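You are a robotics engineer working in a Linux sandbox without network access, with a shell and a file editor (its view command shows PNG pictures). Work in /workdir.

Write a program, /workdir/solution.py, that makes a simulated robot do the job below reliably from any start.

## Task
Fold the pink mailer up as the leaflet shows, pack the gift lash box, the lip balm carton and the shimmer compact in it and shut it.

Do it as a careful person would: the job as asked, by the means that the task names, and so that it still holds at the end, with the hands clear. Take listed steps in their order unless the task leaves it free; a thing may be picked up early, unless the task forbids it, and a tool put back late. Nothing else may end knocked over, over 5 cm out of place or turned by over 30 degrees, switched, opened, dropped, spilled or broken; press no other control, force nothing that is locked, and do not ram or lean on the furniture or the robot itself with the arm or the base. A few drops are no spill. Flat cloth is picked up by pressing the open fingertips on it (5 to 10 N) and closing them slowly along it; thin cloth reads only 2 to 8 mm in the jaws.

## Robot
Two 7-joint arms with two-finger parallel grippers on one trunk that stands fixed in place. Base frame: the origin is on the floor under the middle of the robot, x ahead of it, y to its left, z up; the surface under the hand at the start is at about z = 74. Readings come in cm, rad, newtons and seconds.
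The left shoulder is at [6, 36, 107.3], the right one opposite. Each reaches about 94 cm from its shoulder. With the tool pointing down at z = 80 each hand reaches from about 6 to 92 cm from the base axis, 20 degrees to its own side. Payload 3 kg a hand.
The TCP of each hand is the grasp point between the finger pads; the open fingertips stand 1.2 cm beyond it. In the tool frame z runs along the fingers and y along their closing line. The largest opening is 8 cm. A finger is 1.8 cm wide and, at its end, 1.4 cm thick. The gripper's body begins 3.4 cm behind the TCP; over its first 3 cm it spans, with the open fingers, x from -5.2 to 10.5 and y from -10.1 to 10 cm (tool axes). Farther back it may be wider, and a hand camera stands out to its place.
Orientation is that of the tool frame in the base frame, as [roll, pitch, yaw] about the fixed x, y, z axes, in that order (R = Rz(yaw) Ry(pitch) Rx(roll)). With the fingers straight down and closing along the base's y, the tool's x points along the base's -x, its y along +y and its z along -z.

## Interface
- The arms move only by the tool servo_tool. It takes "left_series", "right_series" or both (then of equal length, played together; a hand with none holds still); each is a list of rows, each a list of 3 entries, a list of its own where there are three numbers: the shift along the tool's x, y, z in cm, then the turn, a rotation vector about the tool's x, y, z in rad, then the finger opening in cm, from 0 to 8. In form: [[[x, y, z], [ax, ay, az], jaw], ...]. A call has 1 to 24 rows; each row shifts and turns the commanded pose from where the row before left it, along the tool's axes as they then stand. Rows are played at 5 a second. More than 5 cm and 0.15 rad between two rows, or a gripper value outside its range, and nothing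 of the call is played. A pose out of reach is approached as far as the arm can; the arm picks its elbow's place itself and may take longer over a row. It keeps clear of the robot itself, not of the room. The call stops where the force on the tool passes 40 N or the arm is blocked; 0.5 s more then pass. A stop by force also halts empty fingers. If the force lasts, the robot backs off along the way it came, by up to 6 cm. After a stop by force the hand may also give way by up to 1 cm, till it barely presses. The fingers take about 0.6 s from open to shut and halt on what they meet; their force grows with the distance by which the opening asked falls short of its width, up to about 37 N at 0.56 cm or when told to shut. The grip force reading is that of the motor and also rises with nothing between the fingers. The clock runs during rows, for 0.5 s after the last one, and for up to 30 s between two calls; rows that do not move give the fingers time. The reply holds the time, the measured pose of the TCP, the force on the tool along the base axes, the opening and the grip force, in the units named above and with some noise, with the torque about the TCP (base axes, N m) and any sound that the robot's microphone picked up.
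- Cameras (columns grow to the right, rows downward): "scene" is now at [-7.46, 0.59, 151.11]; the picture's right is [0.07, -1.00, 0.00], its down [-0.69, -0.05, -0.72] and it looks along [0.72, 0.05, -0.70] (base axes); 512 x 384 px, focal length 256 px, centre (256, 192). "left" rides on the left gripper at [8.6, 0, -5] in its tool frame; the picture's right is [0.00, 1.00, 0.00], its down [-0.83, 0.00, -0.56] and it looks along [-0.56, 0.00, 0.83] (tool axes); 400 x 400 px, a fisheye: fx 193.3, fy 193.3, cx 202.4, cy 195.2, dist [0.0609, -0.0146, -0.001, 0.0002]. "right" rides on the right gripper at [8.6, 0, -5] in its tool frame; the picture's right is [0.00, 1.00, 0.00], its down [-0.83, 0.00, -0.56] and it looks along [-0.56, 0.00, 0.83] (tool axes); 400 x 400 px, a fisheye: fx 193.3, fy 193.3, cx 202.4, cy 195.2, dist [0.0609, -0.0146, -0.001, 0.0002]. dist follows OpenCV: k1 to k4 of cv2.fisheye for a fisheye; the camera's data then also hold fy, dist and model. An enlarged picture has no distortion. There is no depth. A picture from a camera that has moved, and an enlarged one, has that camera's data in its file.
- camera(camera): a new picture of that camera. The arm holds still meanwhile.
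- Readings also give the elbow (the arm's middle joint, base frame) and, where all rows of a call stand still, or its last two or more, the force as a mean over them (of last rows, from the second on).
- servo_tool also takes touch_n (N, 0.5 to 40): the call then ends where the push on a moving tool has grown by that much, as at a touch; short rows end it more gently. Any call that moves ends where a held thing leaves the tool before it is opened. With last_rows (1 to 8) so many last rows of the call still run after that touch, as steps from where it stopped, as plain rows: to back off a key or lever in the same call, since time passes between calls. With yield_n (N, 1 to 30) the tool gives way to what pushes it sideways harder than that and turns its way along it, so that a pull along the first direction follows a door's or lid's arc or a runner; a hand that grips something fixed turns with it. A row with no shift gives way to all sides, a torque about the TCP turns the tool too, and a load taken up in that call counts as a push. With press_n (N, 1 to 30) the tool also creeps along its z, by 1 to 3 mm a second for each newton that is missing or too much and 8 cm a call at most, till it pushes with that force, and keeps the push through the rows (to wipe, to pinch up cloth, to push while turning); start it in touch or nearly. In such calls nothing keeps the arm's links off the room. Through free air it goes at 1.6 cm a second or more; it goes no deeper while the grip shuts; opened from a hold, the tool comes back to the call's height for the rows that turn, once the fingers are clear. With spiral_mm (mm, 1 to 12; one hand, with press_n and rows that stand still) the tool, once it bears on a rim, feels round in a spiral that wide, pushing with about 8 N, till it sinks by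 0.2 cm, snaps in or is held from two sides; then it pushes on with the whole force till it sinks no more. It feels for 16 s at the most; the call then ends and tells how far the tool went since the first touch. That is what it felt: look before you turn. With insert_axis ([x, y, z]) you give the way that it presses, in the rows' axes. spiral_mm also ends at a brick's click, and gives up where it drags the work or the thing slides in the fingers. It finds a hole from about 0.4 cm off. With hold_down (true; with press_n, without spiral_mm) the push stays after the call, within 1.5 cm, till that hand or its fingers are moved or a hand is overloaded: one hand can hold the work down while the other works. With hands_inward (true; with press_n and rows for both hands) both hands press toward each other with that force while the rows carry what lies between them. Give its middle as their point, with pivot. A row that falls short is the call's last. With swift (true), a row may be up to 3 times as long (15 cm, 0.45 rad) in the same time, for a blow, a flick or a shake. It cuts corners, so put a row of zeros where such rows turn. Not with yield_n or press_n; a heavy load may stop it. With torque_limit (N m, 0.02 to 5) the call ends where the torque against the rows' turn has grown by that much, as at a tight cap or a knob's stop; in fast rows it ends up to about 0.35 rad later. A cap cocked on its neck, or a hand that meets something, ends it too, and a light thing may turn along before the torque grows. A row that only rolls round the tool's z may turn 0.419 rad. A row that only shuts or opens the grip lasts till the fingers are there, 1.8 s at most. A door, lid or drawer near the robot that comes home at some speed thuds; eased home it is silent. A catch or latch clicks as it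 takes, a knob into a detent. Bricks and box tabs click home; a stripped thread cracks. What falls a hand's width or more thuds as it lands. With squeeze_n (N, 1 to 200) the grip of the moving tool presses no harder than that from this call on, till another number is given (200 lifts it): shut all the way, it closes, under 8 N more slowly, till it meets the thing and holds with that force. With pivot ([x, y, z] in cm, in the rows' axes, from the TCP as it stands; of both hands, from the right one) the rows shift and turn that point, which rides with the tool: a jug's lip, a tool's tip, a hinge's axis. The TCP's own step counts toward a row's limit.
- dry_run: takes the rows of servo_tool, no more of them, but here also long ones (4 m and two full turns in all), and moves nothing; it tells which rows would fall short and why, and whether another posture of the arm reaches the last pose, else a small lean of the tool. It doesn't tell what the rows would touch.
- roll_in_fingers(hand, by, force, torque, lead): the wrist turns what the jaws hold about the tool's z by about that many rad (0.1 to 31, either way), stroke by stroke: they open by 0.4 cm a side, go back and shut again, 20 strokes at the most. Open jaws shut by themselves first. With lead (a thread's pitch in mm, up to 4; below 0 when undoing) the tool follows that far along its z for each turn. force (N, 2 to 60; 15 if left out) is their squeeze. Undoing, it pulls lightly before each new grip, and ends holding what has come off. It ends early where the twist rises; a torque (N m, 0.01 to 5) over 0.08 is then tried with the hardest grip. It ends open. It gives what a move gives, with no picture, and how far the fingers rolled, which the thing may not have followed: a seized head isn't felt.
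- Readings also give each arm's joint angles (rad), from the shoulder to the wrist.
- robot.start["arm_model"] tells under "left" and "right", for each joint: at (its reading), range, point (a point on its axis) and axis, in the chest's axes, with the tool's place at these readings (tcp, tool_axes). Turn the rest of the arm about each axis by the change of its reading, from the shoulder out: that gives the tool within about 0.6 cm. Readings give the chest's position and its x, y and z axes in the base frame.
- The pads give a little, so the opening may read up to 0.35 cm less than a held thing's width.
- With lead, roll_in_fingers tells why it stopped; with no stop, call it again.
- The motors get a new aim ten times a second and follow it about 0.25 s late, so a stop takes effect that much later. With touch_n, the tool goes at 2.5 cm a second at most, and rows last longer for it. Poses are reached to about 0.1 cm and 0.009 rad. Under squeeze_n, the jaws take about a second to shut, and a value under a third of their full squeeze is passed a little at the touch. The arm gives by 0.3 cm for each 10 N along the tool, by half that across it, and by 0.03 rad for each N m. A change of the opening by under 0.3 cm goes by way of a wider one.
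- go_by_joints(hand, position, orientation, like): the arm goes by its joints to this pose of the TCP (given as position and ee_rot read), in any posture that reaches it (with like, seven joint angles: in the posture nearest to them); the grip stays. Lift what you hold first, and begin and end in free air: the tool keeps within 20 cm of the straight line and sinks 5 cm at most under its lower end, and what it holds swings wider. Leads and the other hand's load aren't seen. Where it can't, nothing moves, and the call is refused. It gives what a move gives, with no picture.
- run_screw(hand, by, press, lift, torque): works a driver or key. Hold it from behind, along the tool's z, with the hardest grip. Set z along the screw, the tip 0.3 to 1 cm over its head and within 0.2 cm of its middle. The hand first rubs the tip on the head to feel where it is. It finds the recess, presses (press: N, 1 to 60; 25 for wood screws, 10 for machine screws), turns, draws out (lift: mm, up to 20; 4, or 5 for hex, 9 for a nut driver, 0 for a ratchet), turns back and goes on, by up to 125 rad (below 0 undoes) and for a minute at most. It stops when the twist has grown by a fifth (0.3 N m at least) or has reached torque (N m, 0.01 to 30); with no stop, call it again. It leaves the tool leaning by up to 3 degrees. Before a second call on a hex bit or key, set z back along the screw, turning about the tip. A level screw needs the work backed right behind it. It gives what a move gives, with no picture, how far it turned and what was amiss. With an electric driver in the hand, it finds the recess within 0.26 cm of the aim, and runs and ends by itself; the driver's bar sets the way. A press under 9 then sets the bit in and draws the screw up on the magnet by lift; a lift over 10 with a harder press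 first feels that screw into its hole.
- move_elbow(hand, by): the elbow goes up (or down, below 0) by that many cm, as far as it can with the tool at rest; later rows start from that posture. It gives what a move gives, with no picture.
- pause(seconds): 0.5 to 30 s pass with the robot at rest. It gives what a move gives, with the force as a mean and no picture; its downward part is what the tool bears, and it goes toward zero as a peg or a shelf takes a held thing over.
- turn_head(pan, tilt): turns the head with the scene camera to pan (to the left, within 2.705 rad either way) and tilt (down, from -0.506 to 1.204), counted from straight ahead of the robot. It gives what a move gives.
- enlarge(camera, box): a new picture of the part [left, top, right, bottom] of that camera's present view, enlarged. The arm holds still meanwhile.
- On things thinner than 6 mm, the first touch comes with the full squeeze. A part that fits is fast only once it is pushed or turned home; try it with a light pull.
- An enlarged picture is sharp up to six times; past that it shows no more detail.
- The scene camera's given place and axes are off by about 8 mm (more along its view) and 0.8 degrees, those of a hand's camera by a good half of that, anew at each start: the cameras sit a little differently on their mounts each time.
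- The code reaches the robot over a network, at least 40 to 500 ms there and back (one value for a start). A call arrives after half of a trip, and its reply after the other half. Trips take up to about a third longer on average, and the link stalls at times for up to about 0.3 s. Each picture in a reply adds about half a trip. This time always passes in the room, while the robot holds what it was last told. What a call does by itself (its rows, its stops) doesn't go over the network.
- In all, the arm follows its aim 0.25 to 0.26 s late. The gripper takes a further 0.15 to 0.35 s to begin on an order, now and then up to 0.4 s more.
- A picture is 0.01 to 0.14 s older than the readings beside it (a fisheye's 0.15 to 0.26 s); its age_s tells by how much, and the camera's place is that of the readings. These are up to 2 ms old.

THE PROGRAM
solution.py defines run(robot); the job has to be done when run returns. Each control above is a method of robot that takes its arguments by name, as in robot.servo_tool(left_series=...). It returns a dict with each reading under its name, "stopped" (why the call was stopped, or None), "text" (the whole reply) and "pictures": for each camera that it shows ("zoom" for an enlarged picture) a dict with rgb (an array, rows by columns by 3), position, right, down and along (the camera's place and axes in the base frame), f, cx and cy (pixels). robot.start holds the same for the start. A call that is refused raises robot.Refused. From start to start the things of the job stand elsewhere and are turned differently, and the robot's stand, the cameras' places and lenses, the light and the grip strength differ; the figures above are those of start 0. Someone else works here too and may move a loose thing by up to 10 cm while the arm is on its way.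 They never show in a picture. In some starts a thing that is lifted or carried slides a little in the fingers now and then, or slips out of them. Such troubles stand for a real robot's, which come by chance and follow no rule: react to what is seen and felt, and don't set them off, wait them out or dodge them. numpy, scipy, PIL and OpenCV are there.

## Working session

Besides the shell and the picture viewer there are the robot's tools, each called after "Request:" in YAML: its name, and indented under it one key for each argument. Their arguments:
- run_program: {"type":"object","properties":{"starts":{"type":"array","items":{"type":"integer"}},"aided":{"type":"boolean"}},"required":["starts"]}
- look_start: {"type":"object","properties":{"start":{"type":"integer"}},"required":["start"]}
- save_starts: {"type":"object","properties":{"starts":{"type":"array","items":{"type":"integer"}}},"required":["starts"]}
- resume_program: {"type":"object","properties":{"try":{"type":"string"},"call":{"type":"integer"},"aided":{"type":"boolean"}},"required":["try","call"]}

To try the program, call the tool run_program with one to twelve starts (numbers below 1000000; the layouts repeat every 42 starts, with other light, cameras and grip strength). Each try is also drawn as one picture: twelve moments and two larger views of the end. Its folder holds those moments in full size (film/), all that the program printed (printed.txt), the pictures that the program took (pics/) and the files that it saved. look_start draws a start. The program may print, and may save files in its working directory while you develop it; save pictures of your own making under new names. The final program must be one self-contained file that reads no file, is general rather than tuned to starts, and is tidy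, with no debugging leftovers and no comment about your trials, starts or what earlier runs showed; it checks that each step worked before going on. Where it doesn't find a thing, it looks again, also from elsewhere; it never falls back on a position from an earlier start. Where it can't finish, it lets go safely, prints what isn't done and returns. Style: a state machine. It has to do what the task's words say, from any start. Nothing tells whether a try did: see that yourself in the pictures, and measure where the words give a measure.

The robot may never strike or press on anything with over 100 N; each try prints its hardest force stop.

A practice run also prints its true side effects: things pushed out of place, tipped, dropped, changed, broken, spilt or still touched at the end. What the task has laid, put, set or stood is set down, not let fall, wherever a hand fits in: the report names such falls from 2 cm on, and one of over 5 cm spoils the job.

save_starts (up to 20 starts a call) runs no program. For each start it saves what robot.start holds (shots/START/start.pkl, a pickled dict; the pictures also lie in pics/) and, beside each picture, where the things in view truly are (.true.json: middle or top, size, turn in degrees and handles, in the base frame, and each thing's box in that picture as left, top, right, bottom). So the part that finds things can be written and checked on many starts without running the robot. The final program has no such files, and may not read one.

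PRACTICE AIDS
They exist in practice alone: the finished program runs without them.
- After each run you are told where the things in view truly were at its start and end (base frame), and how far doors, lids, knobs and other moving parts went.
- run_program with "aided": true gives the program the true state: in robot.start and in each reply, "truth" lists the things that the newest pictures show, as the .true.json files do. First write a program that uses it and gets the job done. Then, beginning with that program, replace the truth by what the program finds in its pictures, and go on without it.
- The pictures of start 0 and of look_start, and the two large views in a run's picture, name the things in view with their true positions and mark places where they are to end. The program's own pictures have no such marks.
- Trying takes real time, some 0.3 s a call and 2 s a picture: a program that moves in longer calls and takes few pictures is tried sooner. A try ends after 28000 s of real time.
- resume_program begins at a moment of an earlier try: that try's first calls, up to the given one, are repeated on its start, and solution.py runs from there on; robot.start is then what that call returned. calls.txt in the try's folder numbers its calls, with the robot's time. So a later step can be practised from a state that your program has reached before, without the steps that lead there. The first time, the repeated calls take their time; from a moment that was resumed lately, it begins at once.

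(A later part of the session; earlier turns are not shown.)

```bash
cd /workdir && cat src/a_base.py src/b_vision.py
```

```text
"""Folds a roll-end mailer from its flat blank, packs three gifts in it and shuts it.

Lengths are in cm and angles in degrees. The mailer's own frame has its origin under the middle of
the floor panel, X along the long side, Y toward the lid and Z up. A side is +1 (the mailer's right,
worked by the right hand) or -1 (its left, worked by the left hand).
"""
import re

import cv2
import numpy as np
from scipy.ndimage import map_coordinates
from scipy.optimize import least_squares
from scipy.spatial.transform import Rotation

TABLE = 74.0
CARD = 0.28
HAND = {1: 'right', -1: 'left'}
SHOULDER = {'right': np.array([6.0, -36.0, 107.3]), 'left': np.array([6.0, 36.0, 107.3])}
UP = np.array([0.0, 0.0, 1.0])
FINGERS_DOWN = np.diag([-1.0, 1.0, -1.0])


class Trouble(Exception):
    """A step did not go as it should."""


# ---------------------------------------------------------------- geometry

def vec(*values):
    return np.array(values, float)


def cos(angle):
    return np.cos(np.radians(angle))


def sin(angle):
    return np.sin(np.radians(angle))


def wrap(angle, period=360):
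    return (angle + period / 2) % period - period / 2


def ramp(x, xs, ys):
    return float(np.interp(x, xs, ys))


def unit(v):
    return v / np.maximum(np.linalg.norm(v, axis=-1, keepdims=True), 1e-9)


def turn(axis, angle):
    """Rotation matrix about a unit axis."""
    x, y, z = axis
    cross = np.array([[0, -z, y], [z, 0, -x], [-y, x, 0]], float)
    return np.eye(3) + sin(angle) * cross + (1 - cos(angle)) * cross @ cross


def turn_by(rotation_vector):
    return turn(unit(rotation_vector), np.linalg.norm(rotation_vector))


def bearing(hand, point):
    """Direction in which a point lies from a hand's shoulder."""
    offset = point[:2] - SHOULDER[hand][:2]
    return np.degrees(np.arctan2(offset[1], offset[0]))


class Frame:
    """An upright frame on the table."""

    def __init__(self, x, y, yaw):
        self.x, self.y, self.yaw = float(x), float(y), float(yaw)
        self.origin = vec(x, y, TABLE)
        self.axes = turn(UP, yaw)

    def point(self, x, y, z):
        return self.origin + self.axes @ vec(x, y, z)

    def along(self, x, y, z):
        return self.axes @ vec(x, y, z)

    def to_base(self, points):
        return points @ self.axes.T + self.origin

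    def to_local(self, points):
        return (points - self.origin) @ self.axes

    def moved(self, x, y, yaw=0):
        return Frame(*self.point(x, y, 0)[:2], self.yaw + yaw)

    def toward(self, other, part):
        return Frame(*(self.origin + (other.origin - self.origin) * part)[:2],
                     self.yaw + wrap(other.yaw - self.yaw) * part)

    def gap(self, other, radius=12):
        """How far points within the radius lie apart between the two frames."""
        return np.linalg.norm(other.origin - self.origin) + radius * abs(np.radians(wrap(other.yaw - self.yaw)))


# ---------------------------------------------------------------- the mailer's shape

class Panel:
    """A convex piece of card, given by its outline in the flat blank and by the crease it hangs on."""

    def __init__(self, parent, pivot, axis, outline):
        self.parent, self.pivot, self.axis = parent, vec(*pivot, CARD / 2), vec(*axis, 0)
        self.outline = np.array(outline, float)
        ends = np.roll(self.outline, -1, axis=0)
        self.normals = unit((ends - self.outline)[:, ::-1] * (1, -1))
        self.normals *= np.sign(((self.outline - self.outline.mean(0)) * self.normals).sum(1))[:, None]
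        self.limits = (self.outline * self.normals).sum(1)
        rim, outward = [], []
        for start, end, normal in zip(self.outline, ends, self.normals):
            count = max(1, round(np.linalg.norm(end - start) / 0.6))
            rim += [start + (end - start) * (k + 0.5) / count for k in range(count)]
            outward += [normal] * count
        self.rim = np.c_[rim, np.full(len(rim), CARD / 2)]
        self.outward = np.c_[outward, np.zeros(len(rim))]
        self.cut = None

    def covers(self, points, margin=0.0):
        return (points[:, :2] @ self.normals.T <= self.limits + margin).all(1)


def rectangle(x0, x1, y0, y1):
    return [(x0, y0), (x1, y0), (x1, y1), (x0, y1)]


def make_panels():
    tuck = [(8.75, 25.16), (8.75, 28.8), (8.42, 29.8), (7.72, 30.52), (6.7, 30.85)]
    ear = [(10, 6.7), (10, 12.5), (13.6, 12.25), (16, 10.9), (16, 7.05), (15.6, 6.7)]
    wing = [(9.22, 12.9), (11, 13.55), (12.3, 14.75), (13.5, 16.3), (14.6, 18.3), (14.6, 22.62), (9.22, 24.53)]
    panels = {
        'floor': Panel(None, (0, 0), (1, 0), rectangle(-10.33, 10.33, -6.4, 6.4)),
        'front': Panel('floor', (0, -6.4), (-1, 0), rectangle(-10, 10, -12.7, -6.4)),
        'back': Panel('floor', (0, 6.4), (1, 0), rectangle(-10, 10, 6.4, 12.7)),
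        'lid': Panel('back', (0, 12.7), (1, 0), rectangle(-9.22, 9.22, 12.7, 25.16)),
        'tuck': Panel('lid', (0, 25.16), (1, 0), tuck + [(-x, y) for x, y in tuck[::-1]]),
    }
    for side, hand in HAND.items():
        for name, parent, hinge, outline in (
                ('front ear', 'front', 10, [(x, -y) for x, y in ear]),
                ('back ear', 'back', 10, ear),
                ('outer', 'floor', 10.33, rectangle(10.33, 16.63, -6.55, 6.55)),
                ('ridge', f'{hand} outer', 16.63, rectangle(16.63, 17.31, -6.2, 6.2)),
                ('inner', f'{hand} ridge', 17.31, [(17.31, -6.13), (23.44, -5.83), (23.44, 5.83), (17.31, 6.13)]),
                ('wing', 'lid', 9.22, wing)):
            panels[f'{hand} {name}'] = Panel(parent, (side * hinge, 0), (0, -side),
                                             [(side * x, y) for x, y in outline])
    for name, panel in panels.items():
        x, y = abs(panel.rim[:, 0]), panel.rim[:, 1]
        notch, tabs = np.hypot(x, y + 12.7) < 1.5, (x > 23.3) & (abs(abs(y) - 3.3) < 1.4)
        panel.rim, panel.outward = panel.rim[~notch & ~tabs], panel.outward[~notch & ~tabs]
        beyond = panel.rim + 0.08 * panel.outward
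        panel.cut = ~np.any([other.covers(beyond) for other in panels.values() if other is not panel], axis=0)
    return panels


PANELS = make_panels()


class Mailer:
    """Where the mailer stands and how far each crease is folded."""

    def __init__(self, frame, folds=None):
        self.frame, self.folds = frame, dict.fromkeys(PANELS, 0.0) | (folds or {})

    def but(self, folds=None, frame=None):
        return Mailer(frame or self.frame, self.folds | (folds or {}))

    def placements(self):
        """For each panel, the rotation and shift from the flat blank to the base frame."""
        placed = {None: (self.frame.axes, self.frame.origin)}
        for name, panel in PANELS.items():
            rotation, shift = placed[panel.parent]
            if self.folds[name]:
                fold = turn(panel.axis, self.folds[name])
                rotation, shift = rotation @ fold, rotation @ (panel.pivot - fold @ panel.pivot) + shift
            placed[name] = rotation, shift
        del placed[None]
        return placed

    def corners(self):
        return np.vstack([np.c_[PANELS[name].outline, np.zeros(len(PANELS[name].outline))] @ rotation.T + shift
                          for name, (rotation, shift) in self.placements().items()])


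# ---------------------------------------------------------------- seeing

MOUNT_DOUBT = {'scene': vec(1.2, 1.2, 1.8, 1, 1, 1), 'left': np.full(6, 0.6), 'right': np.full(6, 0.6)}


class View:
    """A picture, with colours taken relative to the table and its camera's mounting error allowed for."""

    def __init__(self, picture, camera, mounts):
        self.picture, self.camera, self.mounts = picture, camera, mounts
        self.given_axes = np.array([picture[key] for key in ('right', 'down', 'along')], float)
        self.rgb = self.balanced(np.asarray(picture['rgb'], np.float32))
        red, green, blue = cv2.split(cv2.GaussianBlur(self.rgb, (0, 0), 0.6))
        excess = red - green
        self.pink = np.maximum(excess - np.maximum(abs(blue - green - 0.15 * excess) - 0.3 * excess - 3, 0), 0)
        self.is_pink = np.clip(self.pink / (red + green + 20) * 20 - 0.6, 0, 1)

    @staticmethod
    def balanced(rgb):
        pixels = cv2.blur(rgb, (5, 5))[::4, ::4].reshape(-1, 3)
        pixels = pixels[pixels[:, 1] > 0.6 * np.percentile(pixels[:, 1], 85)]
        redness = pixels[:, 0] / (pixels[:, 1] + 1)
        low, high = np.percentile(redness, (10, 35))
        grey = np.median(pixels[(redness >= low) & (redness <= high)], axis=0)
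        return rgb * (grey[1] / (grey + 1e-3))

    def pose(self, mounts=None):
        error = (mounts or self.mounts)[self.camera]
        return self.picture['position'] + error[:3] @ self.given_axes, turn_by(error[3:]) @ self.given_axes

    def project(self, points, mounts=None):
        eye, axes = self.pose(mounts)
        local, data = (points - eye) @ axes.T, self.picture
        if data.get('model') == 'fisheye':
            angle = np.arctan2(np.hypot(local[..., 0], local[..., 1]), local[..., 2])
            radius = angle * np.polyval([*data['dist'][::-1], 1], np.minimum(angle, 1.6) ** 2)
            flat = unit(local[..., :2]) * radius[..., None]
        else:
            flat = local[..., :2] / np.maximum(local[..., 2:], 1e-3)
        return flat * (data['f'], data.get('fy', data['f'])) + (data['cx'] - 0.5, data['cy'] - 0.5)

    def shows(self, pixels):
        return ((pixels > 3) & (pixels < np.array(self.pink.shape[::-1]) - 4)).all(-1)

    @staticmethod
    def sample(image, pixels):
        return map_coordinates(image, [pixels[..., 1], pixels[..., 0]], order=1, mode='constant')

    def from_above(self, image, centre, half, height, step):
        """The picture laid on a level plane; gives the new picture and the place of each of its pixels."""
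        x, y = np.meshgrid(*[np.arange(c - h, c + h, step) for c, h in zip(centre, half)], indexing='ij')
        places = np.dstack([x, y, np.full_like(x, height)])
        pixels = self.project(places).astype(np.float32)
        return cv2.remap(image, pixels[..., 0], pixels[..., 1], cv2.INTER_LINEAR), places


class Edges:
    """Points on the mailer's outlines at which a view should show pink on one side only."""

    def __init__(self, mailer, view, panels=None, clear=0.4):
        eye, placed = view.pose()[0], mailer.placements()
        parts = []
        for name in panels or PANELS:
            panel, (rotation, shift) = PANELS[name], placed[name]
            sight = unit((eye - shift) @ rotation - panel.rim)
            rim = panel.rim + np.sign(sight[:, 2:]) * UP * CARD / 2
            cut_shows = panel.cut & ((sight * panel.outward).sum(1) > 0.35)
            parts.append((np.full(len(rim), name, object), rim, rim @ rotation.T + shift,
                          panel.outward @ rotation.T, cut_shows, abs(sight[:, 2]) > 0.12))
        names, flat, points, outward, cut_shows, broad = [np.concatenate(column) for column in zip(*parts)]
        pixels = view.project(points)
        tangent = unit(view.project(points + 0.1 * np.cross(outward, np.array([placed[n][0][:, 2] for n in names])))
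                       - pixels)
        normal = tangent[:, ::-1] * (1, -1)
        normal *= np.sign(((view.project(points + 0.1 * outward) - pixels) * normal).sum(1))[:, None]
        hidden = self.first_hit(placed, eye, points - 0.25 * outward, names) < 0.995
        free = np.isinf(self.first_hit(placed, eye, points + clear * outward, names))
        keep = broad & ~hidden & (free | cut_shows) & view.shows(pixels)
        self.view, self.names, self.flat, self.free = view, names[keep], flat[keep], free[keep]
        self.points, self.outward, self.pixels, self.normal = points[keep], outward[keep], pixels[keep], normal[keep]
        self.scale = view.picture['f'] / np.linalg.norm(self.points - eye, axis=1)

    @staticmethod
    def first_hit(placed, eye, targets, own):
        """Where each sight line first meets another panel, as a part of the way to its target."""
        first = np.full(len(targets), np.inf)
        for name, (rotation, shift) in placed.items():
            start, line = (eye - shift) @ rotation, (targets - eye) @ rotation
            part = (CARD / 2 - start[2]) / np.where(abs(line[:, 2]) < 1e-6, 1e-6, line[:, 2])
            hit = PANELS[name].covers(start + part[:, None] * line, 0.05) & (part > 0) & (own != name)
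            first = np.where(hit, np.minimum(first, part), first)
        return first

    def points_of(self, mailer):
        points = np.zeros_like(self.flat)
        for name, (rotation, shift) in mailer.placements().items():
            chosen = self.names == name
            points[chosen] = self.flat[chosen] @ rotation.T + shift
        return points

    def match(self, reach):
        """For each point, the offset in pixels to the best fall of pink within reach, and how clear that is."""
        spans = np.maximum(reach * self.scale, 2.0)
        steps = np.arange(-np.ceil(spans.max(initial=2)) - 2, np.ceil(spans.max(initial=2)) + 2.1, 0.5)
        profile = self.view.sample(self.view.pink, self.pixels[:, None] + steps[:, None] * self.normal[:, None])
        inside, outside, steps = profile[:, :-6], profile[:, 6:], steps[3:-3]
        fall = inside - outside
        clarity = fall / (inside + 6)
        merit = np.where(abs(steps) <= spans[:, None], fall * np.maximum(clarity, 0), 0)
        best = (merit * (1 - 0.4 * (steps / spans[:, None]) ** 2)).argmax(1).clip(1, len(steps) - 2)
        rows = np.arange(len(best))
        before, peak, after = (fall[rows, best + k] for k in (-1, 0, 1))
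        fine = np.clip((after - before) / np.maximum(2 * (2 * peak - before - after), 1e-3), -1, 1)
        return steps[best] + 0.5 * fine, np.where(peak > 6, np.clip(clarity[rows, best] * 3 - 0.75, 0, 1), 0)

    def support(self, reach=0.15):
        """How many of the points lie on a pink edge."""
        offset, clarity = self.match(reach)
        return (clarity * np.exp(-0.5 * (offset / np.maximum(reach * self.scale, 1.5)) ** 2)).sum()


def place_mailer(mailer, view, reach, yaw_reach):
    """The place near the mailer's at which its outline best encloses the view's pink."""
    edges = Edges(mailer, view, clear=1.2)
    every = max(1, edges.free.sum() // 90)
    points, outward = edges.points[edges.free][::every], edges.outward[edges.free][::every]
    if len(points) < 10:
        return mailer
    probes = mailer.frame.to_local(np.array([points - outward, points + 1.2 * outward]))
    grid = np.arange(-reach, reach + 0.1, 1.0)
    shifts = np.array([(x, y, 0) for x in grid for y in grid])
    best = -np.inf, mailer.frame
    for yaw in mailer.frame.yaw + np.arange(-yaw_reach, yaw_reach + 0.1, 3):
        turned = Frame(mailer.frame.x, mailer.frame.y, yaw).to_base(probes)
        seen = view.sample(view.is_pink, view.project(turned + shifts[:, None, None])).mean(2)
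        scores = seen[:, 0] - seen[:, 1]
        if scores.max() > best[0]:
            best = scores.max(), Frame(*(mailer.frame.origin + shifts[scores.argmax()])[:2], wrap(yaw))
    return mailer.but(frame=best[1])


def fit_mailer(mailer, views, folds=(), cameras=(), reaches=(1.5, 0.8, 0.4, 0.25)):
    """Fits the mailer's place, the named folds and the named cameras' mounting errors to the views' edges."""
    mounts = views[0].mounts
    start = np.r_[mailer.frame.x, mailer.frame.y, mailer.frame.yaw, [mailer.folds[name] for name in folds],
                  np.zeros(6 * len(cameras))]
    doubt = np.concatenate([vec(5, 5, 15), np.full(len(folds), 6.0)] + [MOUNT_DOUBT[name] for name in cameras])

    def unpack(values):
        errors = values[3 + len(folds):].reshape(-1, 6)
        return (mailer.but(dict(zip(folds, values[3:])), Frame(*values[:3])), mounts | dict(zip(cameras, errors)))

    values = np.concatenate([start[:3 + len(folds)]] + [mounts[name] for name in cameras])
    for reach in reaches:
        all_edges = [Edges(unpack(values)[0], view) for view in views]
        offsets, clarity = map(np.concatenate, zip(*[edges.match(reach) for edges in all_edges]))
        width = np.concatenate([np.maximum(0.3 * reach * edges.scale, 0.4) for edges in all_edges])

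        def misses(trial):
            shape, errors = unpack(trial)
            return np.concatenate([((edges.view.project(edges.points_of(shape), errors) - edges.pixels)
                                    * edges.normal).sum(1) for edges in all_edges]) - offsets

        miss = misses(values)
        slopes = np.transpose([(misses(values + 0.01 * step) - miss) / 0.01 for step in np.eye(len(values))])
        change = np.zeros(len(values))
        for spread in (4, 2, 1, 1, 1):
            weights = clarity / (width ** 2 + ((miss + slopes @ change) / spread) ** 2)
            change = np.linalg.solve((slopes.T * weights) @ slopes + np.diag(doubt ** -2.0),
                                     (start - values) / doubt ** 2 - (slopes.T * weights) @ miss)
        values = values + change
        mounts.update(unpack(values)[1])
    return unpack(values)[0]


def agreement(mailer, views, panels=None):
    """The part of the expected edges that the views bear out."""
    all_edges = [Edges(mailer, view, panels) for view in views]
    return sum(edges.support(0.25) for edges in all_edges) / max(sum(len(edges.flat) for edges in all_edges), 8)


def search_blank(view):
    """The flat blank's rough place, from the pink patches on the table."""
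    pink, places = view.from_above(view.is_pink, (62, 10), (42, 62), TABLE, 1.0)
    density = cv2.blur(pink, (25, 25))
    centre = places.reshape(-1, 3)[density.argmax()]
    guesses = [place_mailer(Mailer(Frame(centre[0], centre[1], yaw).moved(0, -4)), view, 7, 15)
               for yaw in range(0, 360, 30)]
    guesses = [fit_mailer(guess, [view], reaches=(2.5, 1.5, 0.8)) for guess in guesses]
    return max(guesses, key=lambda guess: Edges(guess, view).support(0.5))
```

```bash
cd /workdir && cat src/c_table.py; cat dev/lib.py
```

```text
class Gift:
    """One of the things to pack: its colour, its outline (x across the jaws) and its place in the mailer."""

    HEIGHT = 1.6

    def __init__(self, name, hues, width, length, slot):
        self.name, self.hues, self.width, self.slot, self.round = name, hues, width, slot, length is None
        outline = ([(width / 2 * cos(a), width / 2 * sin(a)) for a in range(0, 360, 15)] if self.round
                   else rectangle(-width / 2, width / 2, -length / 2, length / 2))
        self.corners = np.array([(x, y, z) for x, y in outline for z in (0, self.HEIGHT)])
        self.area = cv2.contourArea(np.float32(outline))

    def mask(self, view):
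        hue, saturation, value = cv2.split(cv2.cvtColor(cv2.GaussianBlur(view.rgb, (0, 0), 0.8), cv2.COLOR_RGB2HSV))
        return np.float32((hue > self.hues[0]) & (hue < self.hues[1]) & (saturation > self.hues[2]) & (value > 28))

    def find(self, view, centre, half, base):
        """The frame of the gift that lies about at this height, and how well it fits; None if it is not seen."""
        top, step = base + self.HEIGHT, 0.1 if max(half) < 20 else 0.25
        mask, places = view.from_above(self.mask(view), centre, half, top, step)
        mask = cv2.morphologyEx(np.uint8(mask > 0.5), cv2.MORPH_CLOSE, np.ones((round(0.5 / step) | 1,) * 2))
        eye, found = view.pose()[0], []
        for contour in cv2.findContours(mask, cv2.RETR_EXTERNAL, cv2.CHAIN_APPROX_NONE)[0]:
            if 0.3 < cv2.contourArea(contour) * step ** 2 / self.area < 2.4:
                rim = places[contour[:, 0, 1], contour[:, 0, 0], :2][::max(1, len(contour) // 120)]
                found += [self.fit(rim, eye, base, yaw) for yaw in ((0,) if self.round else (0, 45, 90, 135))]
        frame, miss = min(found, key=lambda fit: fit[1], default=(None, np.inf))
        return (frame, miss) if miss < 0.4 else None

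    def fit(self, rim, eye, base, yaw):
        def misses(values):
            corners = Frame(*values).to_base(self.corners) + (base - TABLE) * UP
            shadow = eye + (corners - eye) * (base + self.HEIGHT - eye[2]) / (corners[:, 2:] - eye[2])
            hull = shadow[cv2.convexHull(np.float32(shadow[:, :2]), returnPoints=False)[:, 0], :2]
            normals = unit((np.roll(hull, -1, axis=0) - hull)[:, ::-1] * (1, -1))
            return ((rim[:, None] - hull) * normals).sum(2).max(1) + 0.04

        result = least_squares(misses, [*rim.mean(0), yaw], loss='soft_l1', f_scale=0.1, x_scale=(1, 1, 15),
                               max_nfev=25)
        return Frame(*result.x), np.abs(result.fun).mean()


GIFTS = [Gift('gift lash box', (245, 305, 0.3), 4.5, 8.5, -5.2),
         Gift('lip balm carton', (150, 200, 0.3), 4.5, 6.0, 5.2),
         Gift('shimmer compact', (24, 60, 0.42), 5.0, None, 0.0)]
BOARD = 0.6
WORK_AREA = (64, 4), (44, 58)


class Table:
    """The table's front edge and what stands on it, as points with heights."""

    def __init__(self, view, mailer):
        self.gifts = {}
        for gift in GIFTS:
            found = gift.find(view, (60, -12), (34, 46), TABLE + BOARD)
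            if found:
                self.gifts[gift] = found[0]
        rgb, places = view.from_above(view.rgb, *WORK_AREA, TABLE, 0.5)
        red, green, blue = cv2.split(cv2.GaussianBlur(rgb, (0, 0), 1.0))
        local = mailer.frame.to_local(places.reshape(-1, 3))
        blank = np.any([panel.covers(local, 0.8) for panel in PANELS.values()], axis=0).reshape(red.shape)
        tint = np.hypot(red - green, green - blue) / (green + 10)
        level = np.median(green[(tint < 0.04) & ~blank])
        bare = (tint < 0.055) & (green > 0.55 * level)
        top = (bare | blank)[:, abs(places[0, :, 1] - 15) < 40].mean(1) > 0.6
        self.edge = places[np.convolve(top, np.ones(8), 'valid').argmax(), 0, 0]
        taken = np.uint8(~bare & ~blank & (places[..., 0] > self.edge + 1.5))
        taken = cv2.morphologyEx(taken, cv2.MORPH_OPEN, np.ones((3, 3)))
        points = places[taken > 0]
        near_gift = np.zeros(len(points), bool)
        for frame in self.gifts.values():
            near_gift |= np.linalg.norm(points - frame.origin, axis=1) < 12
        points[:, 2] += np.where(near_gift | (points[:, 1] < -30) | (points[:, 0] < 68), BOARD, 25)
        self.fixed = points[::3]

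    def obstacles(self):
        return np.vstack([self.fixed] + [frame.to_base(gift.corners[1::2] * (part, part, 1)) + BOARD * UP
                                         for gift, frame in self.gifts.items() for part in (0.5, 1)])

import re
import numpy as np
from scipy.spatial.transform import Rotation as Rot
np.set_printoptions(precision=2,suppress=True,linewidth=200)
def rz(a): return Rot.from_euler('z',a,degrees=True).as_matrix()
def ry(a): return Rot.from_euler('y',a,degrees=True).as_matrix()
def rx(a): return Rot.from_euler('x',a,degrees=True).as_matrix()
DOWN=np.diag([-1.,1,-1])
def V(*a): return np.array(a,float)
def cos(a): return np.cos(np.radians(a))
def sin(a): return np.sin(np.radians(a))
HAND={1:'right',-1:'left'}
def split(h,p,R):
    """tilt vector and heading of a tool pose; the heading is wrapped so that the last joint stays in range"""
    z=-R[:,2]; ax=np.cross(V(0,0,1),z); n=np.linalg.norm(ax)
    t=ax/n*np.arctan2(n,z[2]) if n>1e-9 else ax
    T=Rot.from_rotvec(-t).as_matrix()@R@DOWN
    az=np.degrees(np.arctan2(p[1]-(36 if h=='left' else -36),p[0]-6))
    return t,(np.degrees(np.arctan2(T[1,0],T[0,0]))-az+180)%360-180+az
STRICT=True
class Abort(Exception): pass
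class Bot:
    def __init__(s,robot):
        s.robot=robot; s.r=robot.start; s.T={}; s.n=0; s.last=[]; s.heard=''
        s.upd(s.r)
        if 'left_position' not in s.r: s.call('pause',seconds=0.5)
        s.cmd={h:s.pose(h) for h in ('left','right')}
        s.jaw={h:(8 if s.r[h+'_width']>7.8 else 0 if s.r[h+'_width']<1.2 else s.r[h+'_width']) for h in ('left','right')}
    def upd(s,r):
        if 'left_position' in r: s.r=r
        for l in r.get('text','').split('\n'):
            if l.startswith('heard'): s.heard+=l; print('   HEARD',s.n,l)
        t=r.get('truth')
        if t:
            if isinstance(t,dict): t=t.get('things',[])
            for x in t: s.T[x['name']]=x
            s.last=t
        return r
    def call(s,name,**k):
        s.n+=1
        return s.upd(getattr(s.robot,name)(**k))
    def pose(s,h): return np.array(s.r[h+'_position']), Rot.from_euler('xyz',s.r[h+'_ee_rot']).as_matrix()
    def force(s,h): return np.array(s.r[h+'_contact_force'])
    def tip(s,h): p,R=s.pose(h); return p+1.2*R[:,2]
    def pic(s,c='scene',box=None):
        if box is None: return s.call('camera',camera=c)['pictures'][c]
        return s.call('enlarge',camera=c,box=[float(b) for b in box])['pictures']['zoom']
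    def wait(s,t): return s.call('pause',seconds=t)
    def move(s,left=None,right=None,step=3.0,astep=0.11,quiet=False,**kw):
        """each: list of (p,R,jaw) waypoints, same count for both"""
        W={h:w for h,w in (('left',left),('right',right)) if w}
        n=len(next(iter(W.values())))
        seq={h:[] for h in W}; cur={h:s.cmd[h]+(s.jaw[h],) for h in W}
        for i in range(n):
            m=1; T={}
            for h in W:
                p,R,j=W[h][i]; T[h]=split(h,*cur[h][:2]),split(h,p,R); (t0,y0),(t1,y1)=T[h]
                turn=np.hypot(np.linalg.norm(t1-t0),np.radians(y1-y0))
                m=max(m,int(np.ceil(np.linalg.norm(p-cur[h][0])/step-1e-6)),int(np.ceil(turn/astep-1e-6)))
            for h in W:
                p,R,j=W[h][i]; p0,R0,j0=cur[h]; (t0,y0),(t1,y1)=T[h]
                if j is None: j=j0
                for k in range(1,m+1): seq[h].append((p0+(p-p0)*k/m,Rot.from_rotvec(t0+(t1-t0)*k/m).as_matrix()@rz(y0+(y1-y0)*k/m)@DOWN,j))
                cur[h]=(p,R,j)
        N=len(next(iter(seq.values())))
        a=0; base=dict(s.cmd)
        while a<N:
            args={}
            for h in W:
                p0,R0=base[h]; rows=[]
                for p,R,j in seq[h][a:a+24]:
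                    rows.append([[float(x) for x in R0.T@(p-p0)],[float(x) for x in Rot.from_matrix(R0.T@R).as_rotvec()],float(j)]); p0,R0=p,R
                    s.jaw[h]=j
                args[h+'_series']=rows; base[h]=(p0,R0)
            r=s.call('servo_tool',**args,**kw)
            if r['stopped'] and 'left the tool' in r['stopped']:
                m=re.search(r'row (\d+)',r['stopped']); print('   (left the tool)',m and m.group(1),len(rows))
                a+=min(int(m.group(1)),len(rows)) if m else len(rows); a=min(a,N-1); r['stopped']=None
                for h in W: base[h]=s.pose(h)
                continue
            if r['stopped']: break
            a+=24
        bad=False
        for h in W:
            p,R=s.pose(h); far=np.linalg.norm(p-cur[h][0])>0.9 or Rot.from_matrix(R.T@cur[h][1]).magnitude()>0.06
            bad=bad or (((far and 'press_n' not in kw and np.linalg.norm(s.force(h))<8) or r['stopped']) and 'touch_n' not in kw)
            e=np.linalg.norm(p-cur[h][0]); free=np.linalg.norm(s.force(h))<2.8
            if r['stopped'] or 'yield_n' in kw or (free and (e>0.35 or far)): s.cmd[h]=(p,R)
            elif 'press_n' in kw: s.cmd[h]=(p-V(0,0,kw['press_n']/20),R)
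            else: s.cmd[h]=cur[h][:2]
            if free and e>0.35: print('   off',h,p-cur[h][0],r[h+'_joint angles'])
        if not quiet or bad:
            for h in W:
                p,R=s.pose(h)
                print(f"#{s.n} t={r['time_s']} {h[0]} e",p-cur[h][0],f"{np.degrees(Rot.from_matrix(R.T@cur[h][1]).magnitude()):.1f}d F",r[h+'_contact_force'],'w',r[h+'_width'],(r['stopped'] or '')[:70])
        if bad and STRICT and (r['stopped'] or max(np.linalg.norm(s.pose(h)[0]-cur[h][0]) for h in W)>2): print(r['text'][-300:]); raise Abort()
        extra=[l for l in r['text'].split('\n') if not l.startswith(('left','right','time','chest','head','truth','stopped','stops so'))]
        if extra and (bad or any(w in r['text'] for w in('click','thud','heard','sound'))): print('   TEXT',' | '.join(extra)[:400])
        return r
    def go(s,h,*w,**k): return s.move(**{h:list(w)},**k)
    def shift(s,h,d,jaw=None,**k): p,R=s.cmd[h]; return s.go(h,(p+d,R,jaw),**k)
    def grip(s,h,jaw,**k): p,R=s.cmd[h]; return s.go(h,(p,R,jaw),**k)
PIV={'back wall':(0,6.4),'front wall':(0,-6.4),'left outer wall':(-10.33,0),'right outer wall':(10.33,0)}
class Frame:
    def __init__(s,x,y,yaw,z=74): s.o=V(x,y,z); s.yaw=yaw; s.R=rz(yaw)
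    def p(s,*a): return s.o+s.R@V(*a).ravel()
    def d(s,*a): return s.R@V(*a).ravel()
    def inv(s,p): return s.R.T@(np.array(p)-s.o)
    def sub(s,x,y,yaw): o=s.p(x,y,0); return Frame(o[0],o[1],s.yaw+yaw,o[2])
    def tool(s,cam,pitch=0,roll=0):
        """cam: direction of tool +x; pitch>0 raises the camera side (hand leans away from the camera side)"""
        return s.R@rz(cam+180)@DOWN@ry(pitch)@rx(roll)
    def __repr__(s): return f'Frame({s.o[0]:.2f},{s.o[1]:.2f},{s.yaw:.2f})'
def true_frame(b):
    m=b.T['pink mailer']; yaw=m['yaw']
    A=[(0,0)];B=[m['centre'][:2]]
    for x in b.last:
        n=x['name'][12:]
        if n in PIV: A.append(PIV[n]);B.append(x['pivot'][:2])
    A=np.array(A,float);B=np.array(B);a=A-A.mean(0);c=B-B.mean(0)
    if len(A)>2:
        y=np.degrees(np.arctan2((a[:,0]*c[:,1]-a[:,1]*c[:,0]).sum(),(a*c).sum())); yaw=yaw+np.clip((y-yaw+180)%360-180,-.5,.5)
    o=B.mean(0)-rz(yaw)[:2,:2]@A.mean(0)
    return Frame(o[0],o[1],yaw)
def at(p,R,jaw=0,off=(0,0,1.2)): return (p-R@V(*off),R,jaw)
def snap(b,F,w=26,c=(0,4,3),more=()):
    if not hasattr(b,'cam'): b.cam=b.pic('scene')
    P=b.cam; A={}
    for cc,ww in [(c,w)]+list(more):
        q=F.p(*cc)-P['position']; z=q@P['along']
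        u=P['cx']+P['f']*(q@P['right'])/z; v=P['cy']+P['f']*(q@P['down'])/z; ww=P['f']*ww/z
        r=b.pic('scene',[max(0,u-ww),max(0,v-ww*.75),min(512,u+ww),min(384,v+ww*.75)])
        for x in b.last:
            if 'now' in x: A[''.join(w[0] for w in x['name'].split()[2:])]=x['now']
    m=b.T['pink mailer']
    print(f'   snap#{b.n}',m['centre'],m['yaw'],'tilt',m['tilt'],' '.join(f'{k}={v:.0f}' for k,v in A.items())); return r
def touch(b,h,d,dist,n=3,step=0.06):
    r=b.shift(h,d*dist,step=step,touch_n=n)
    return r['stopped']
def hold(b,h,F,xy,R,n=20,z=0.28,up=8,jaw=8,side=V(0,0,0)):
    low=abs(R[2,0])*0.87
    b.go(h,at(F.p(*xy,up),R,jaw),at(F.p(*xy,z+low+0.6),R,jaw),quiet=True)
    b.go(h,at(F.p(*xy,z+low),R,jaw),step=0.2,quiet=True)
    p,R=b.cmd[h]
    kw=dict(press_n=n,hold_down=True,insert_axis=[float(x) for x in R.T@V(0,0,-1)])
    out=p-V(6,36 if h=='left' else -36,0); out[2]=0; out/=np.linalg.norm(out)
    d=(side-0.3*n*out)/22
    b.go(h,*[(p+d*min(1,i/5),R,jaw) for i in range(1,10)],**kw)
def tail():
    for i in range(40): print(' '*100)
def run(robot):
    try: run_(robot)
    except Abort: print('ABORT')
    finally: tail()
def ang(b,h):
    b.pic(h); return ' '.join(f"{''.join(w[0] for w in x['name'].split()[2:])}={x['now']:.0f}" for x in b.last if 'now' in x and abs(x['now'])>0.6)
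def rot(ax,a): return Rot.from_rotvec(np.array(ax)*np.radians(a)).as_matrix()
def now(b,h,name): b.pic(h); return [x['now'] for x in b.last if x['name'].endswith(name)]
```

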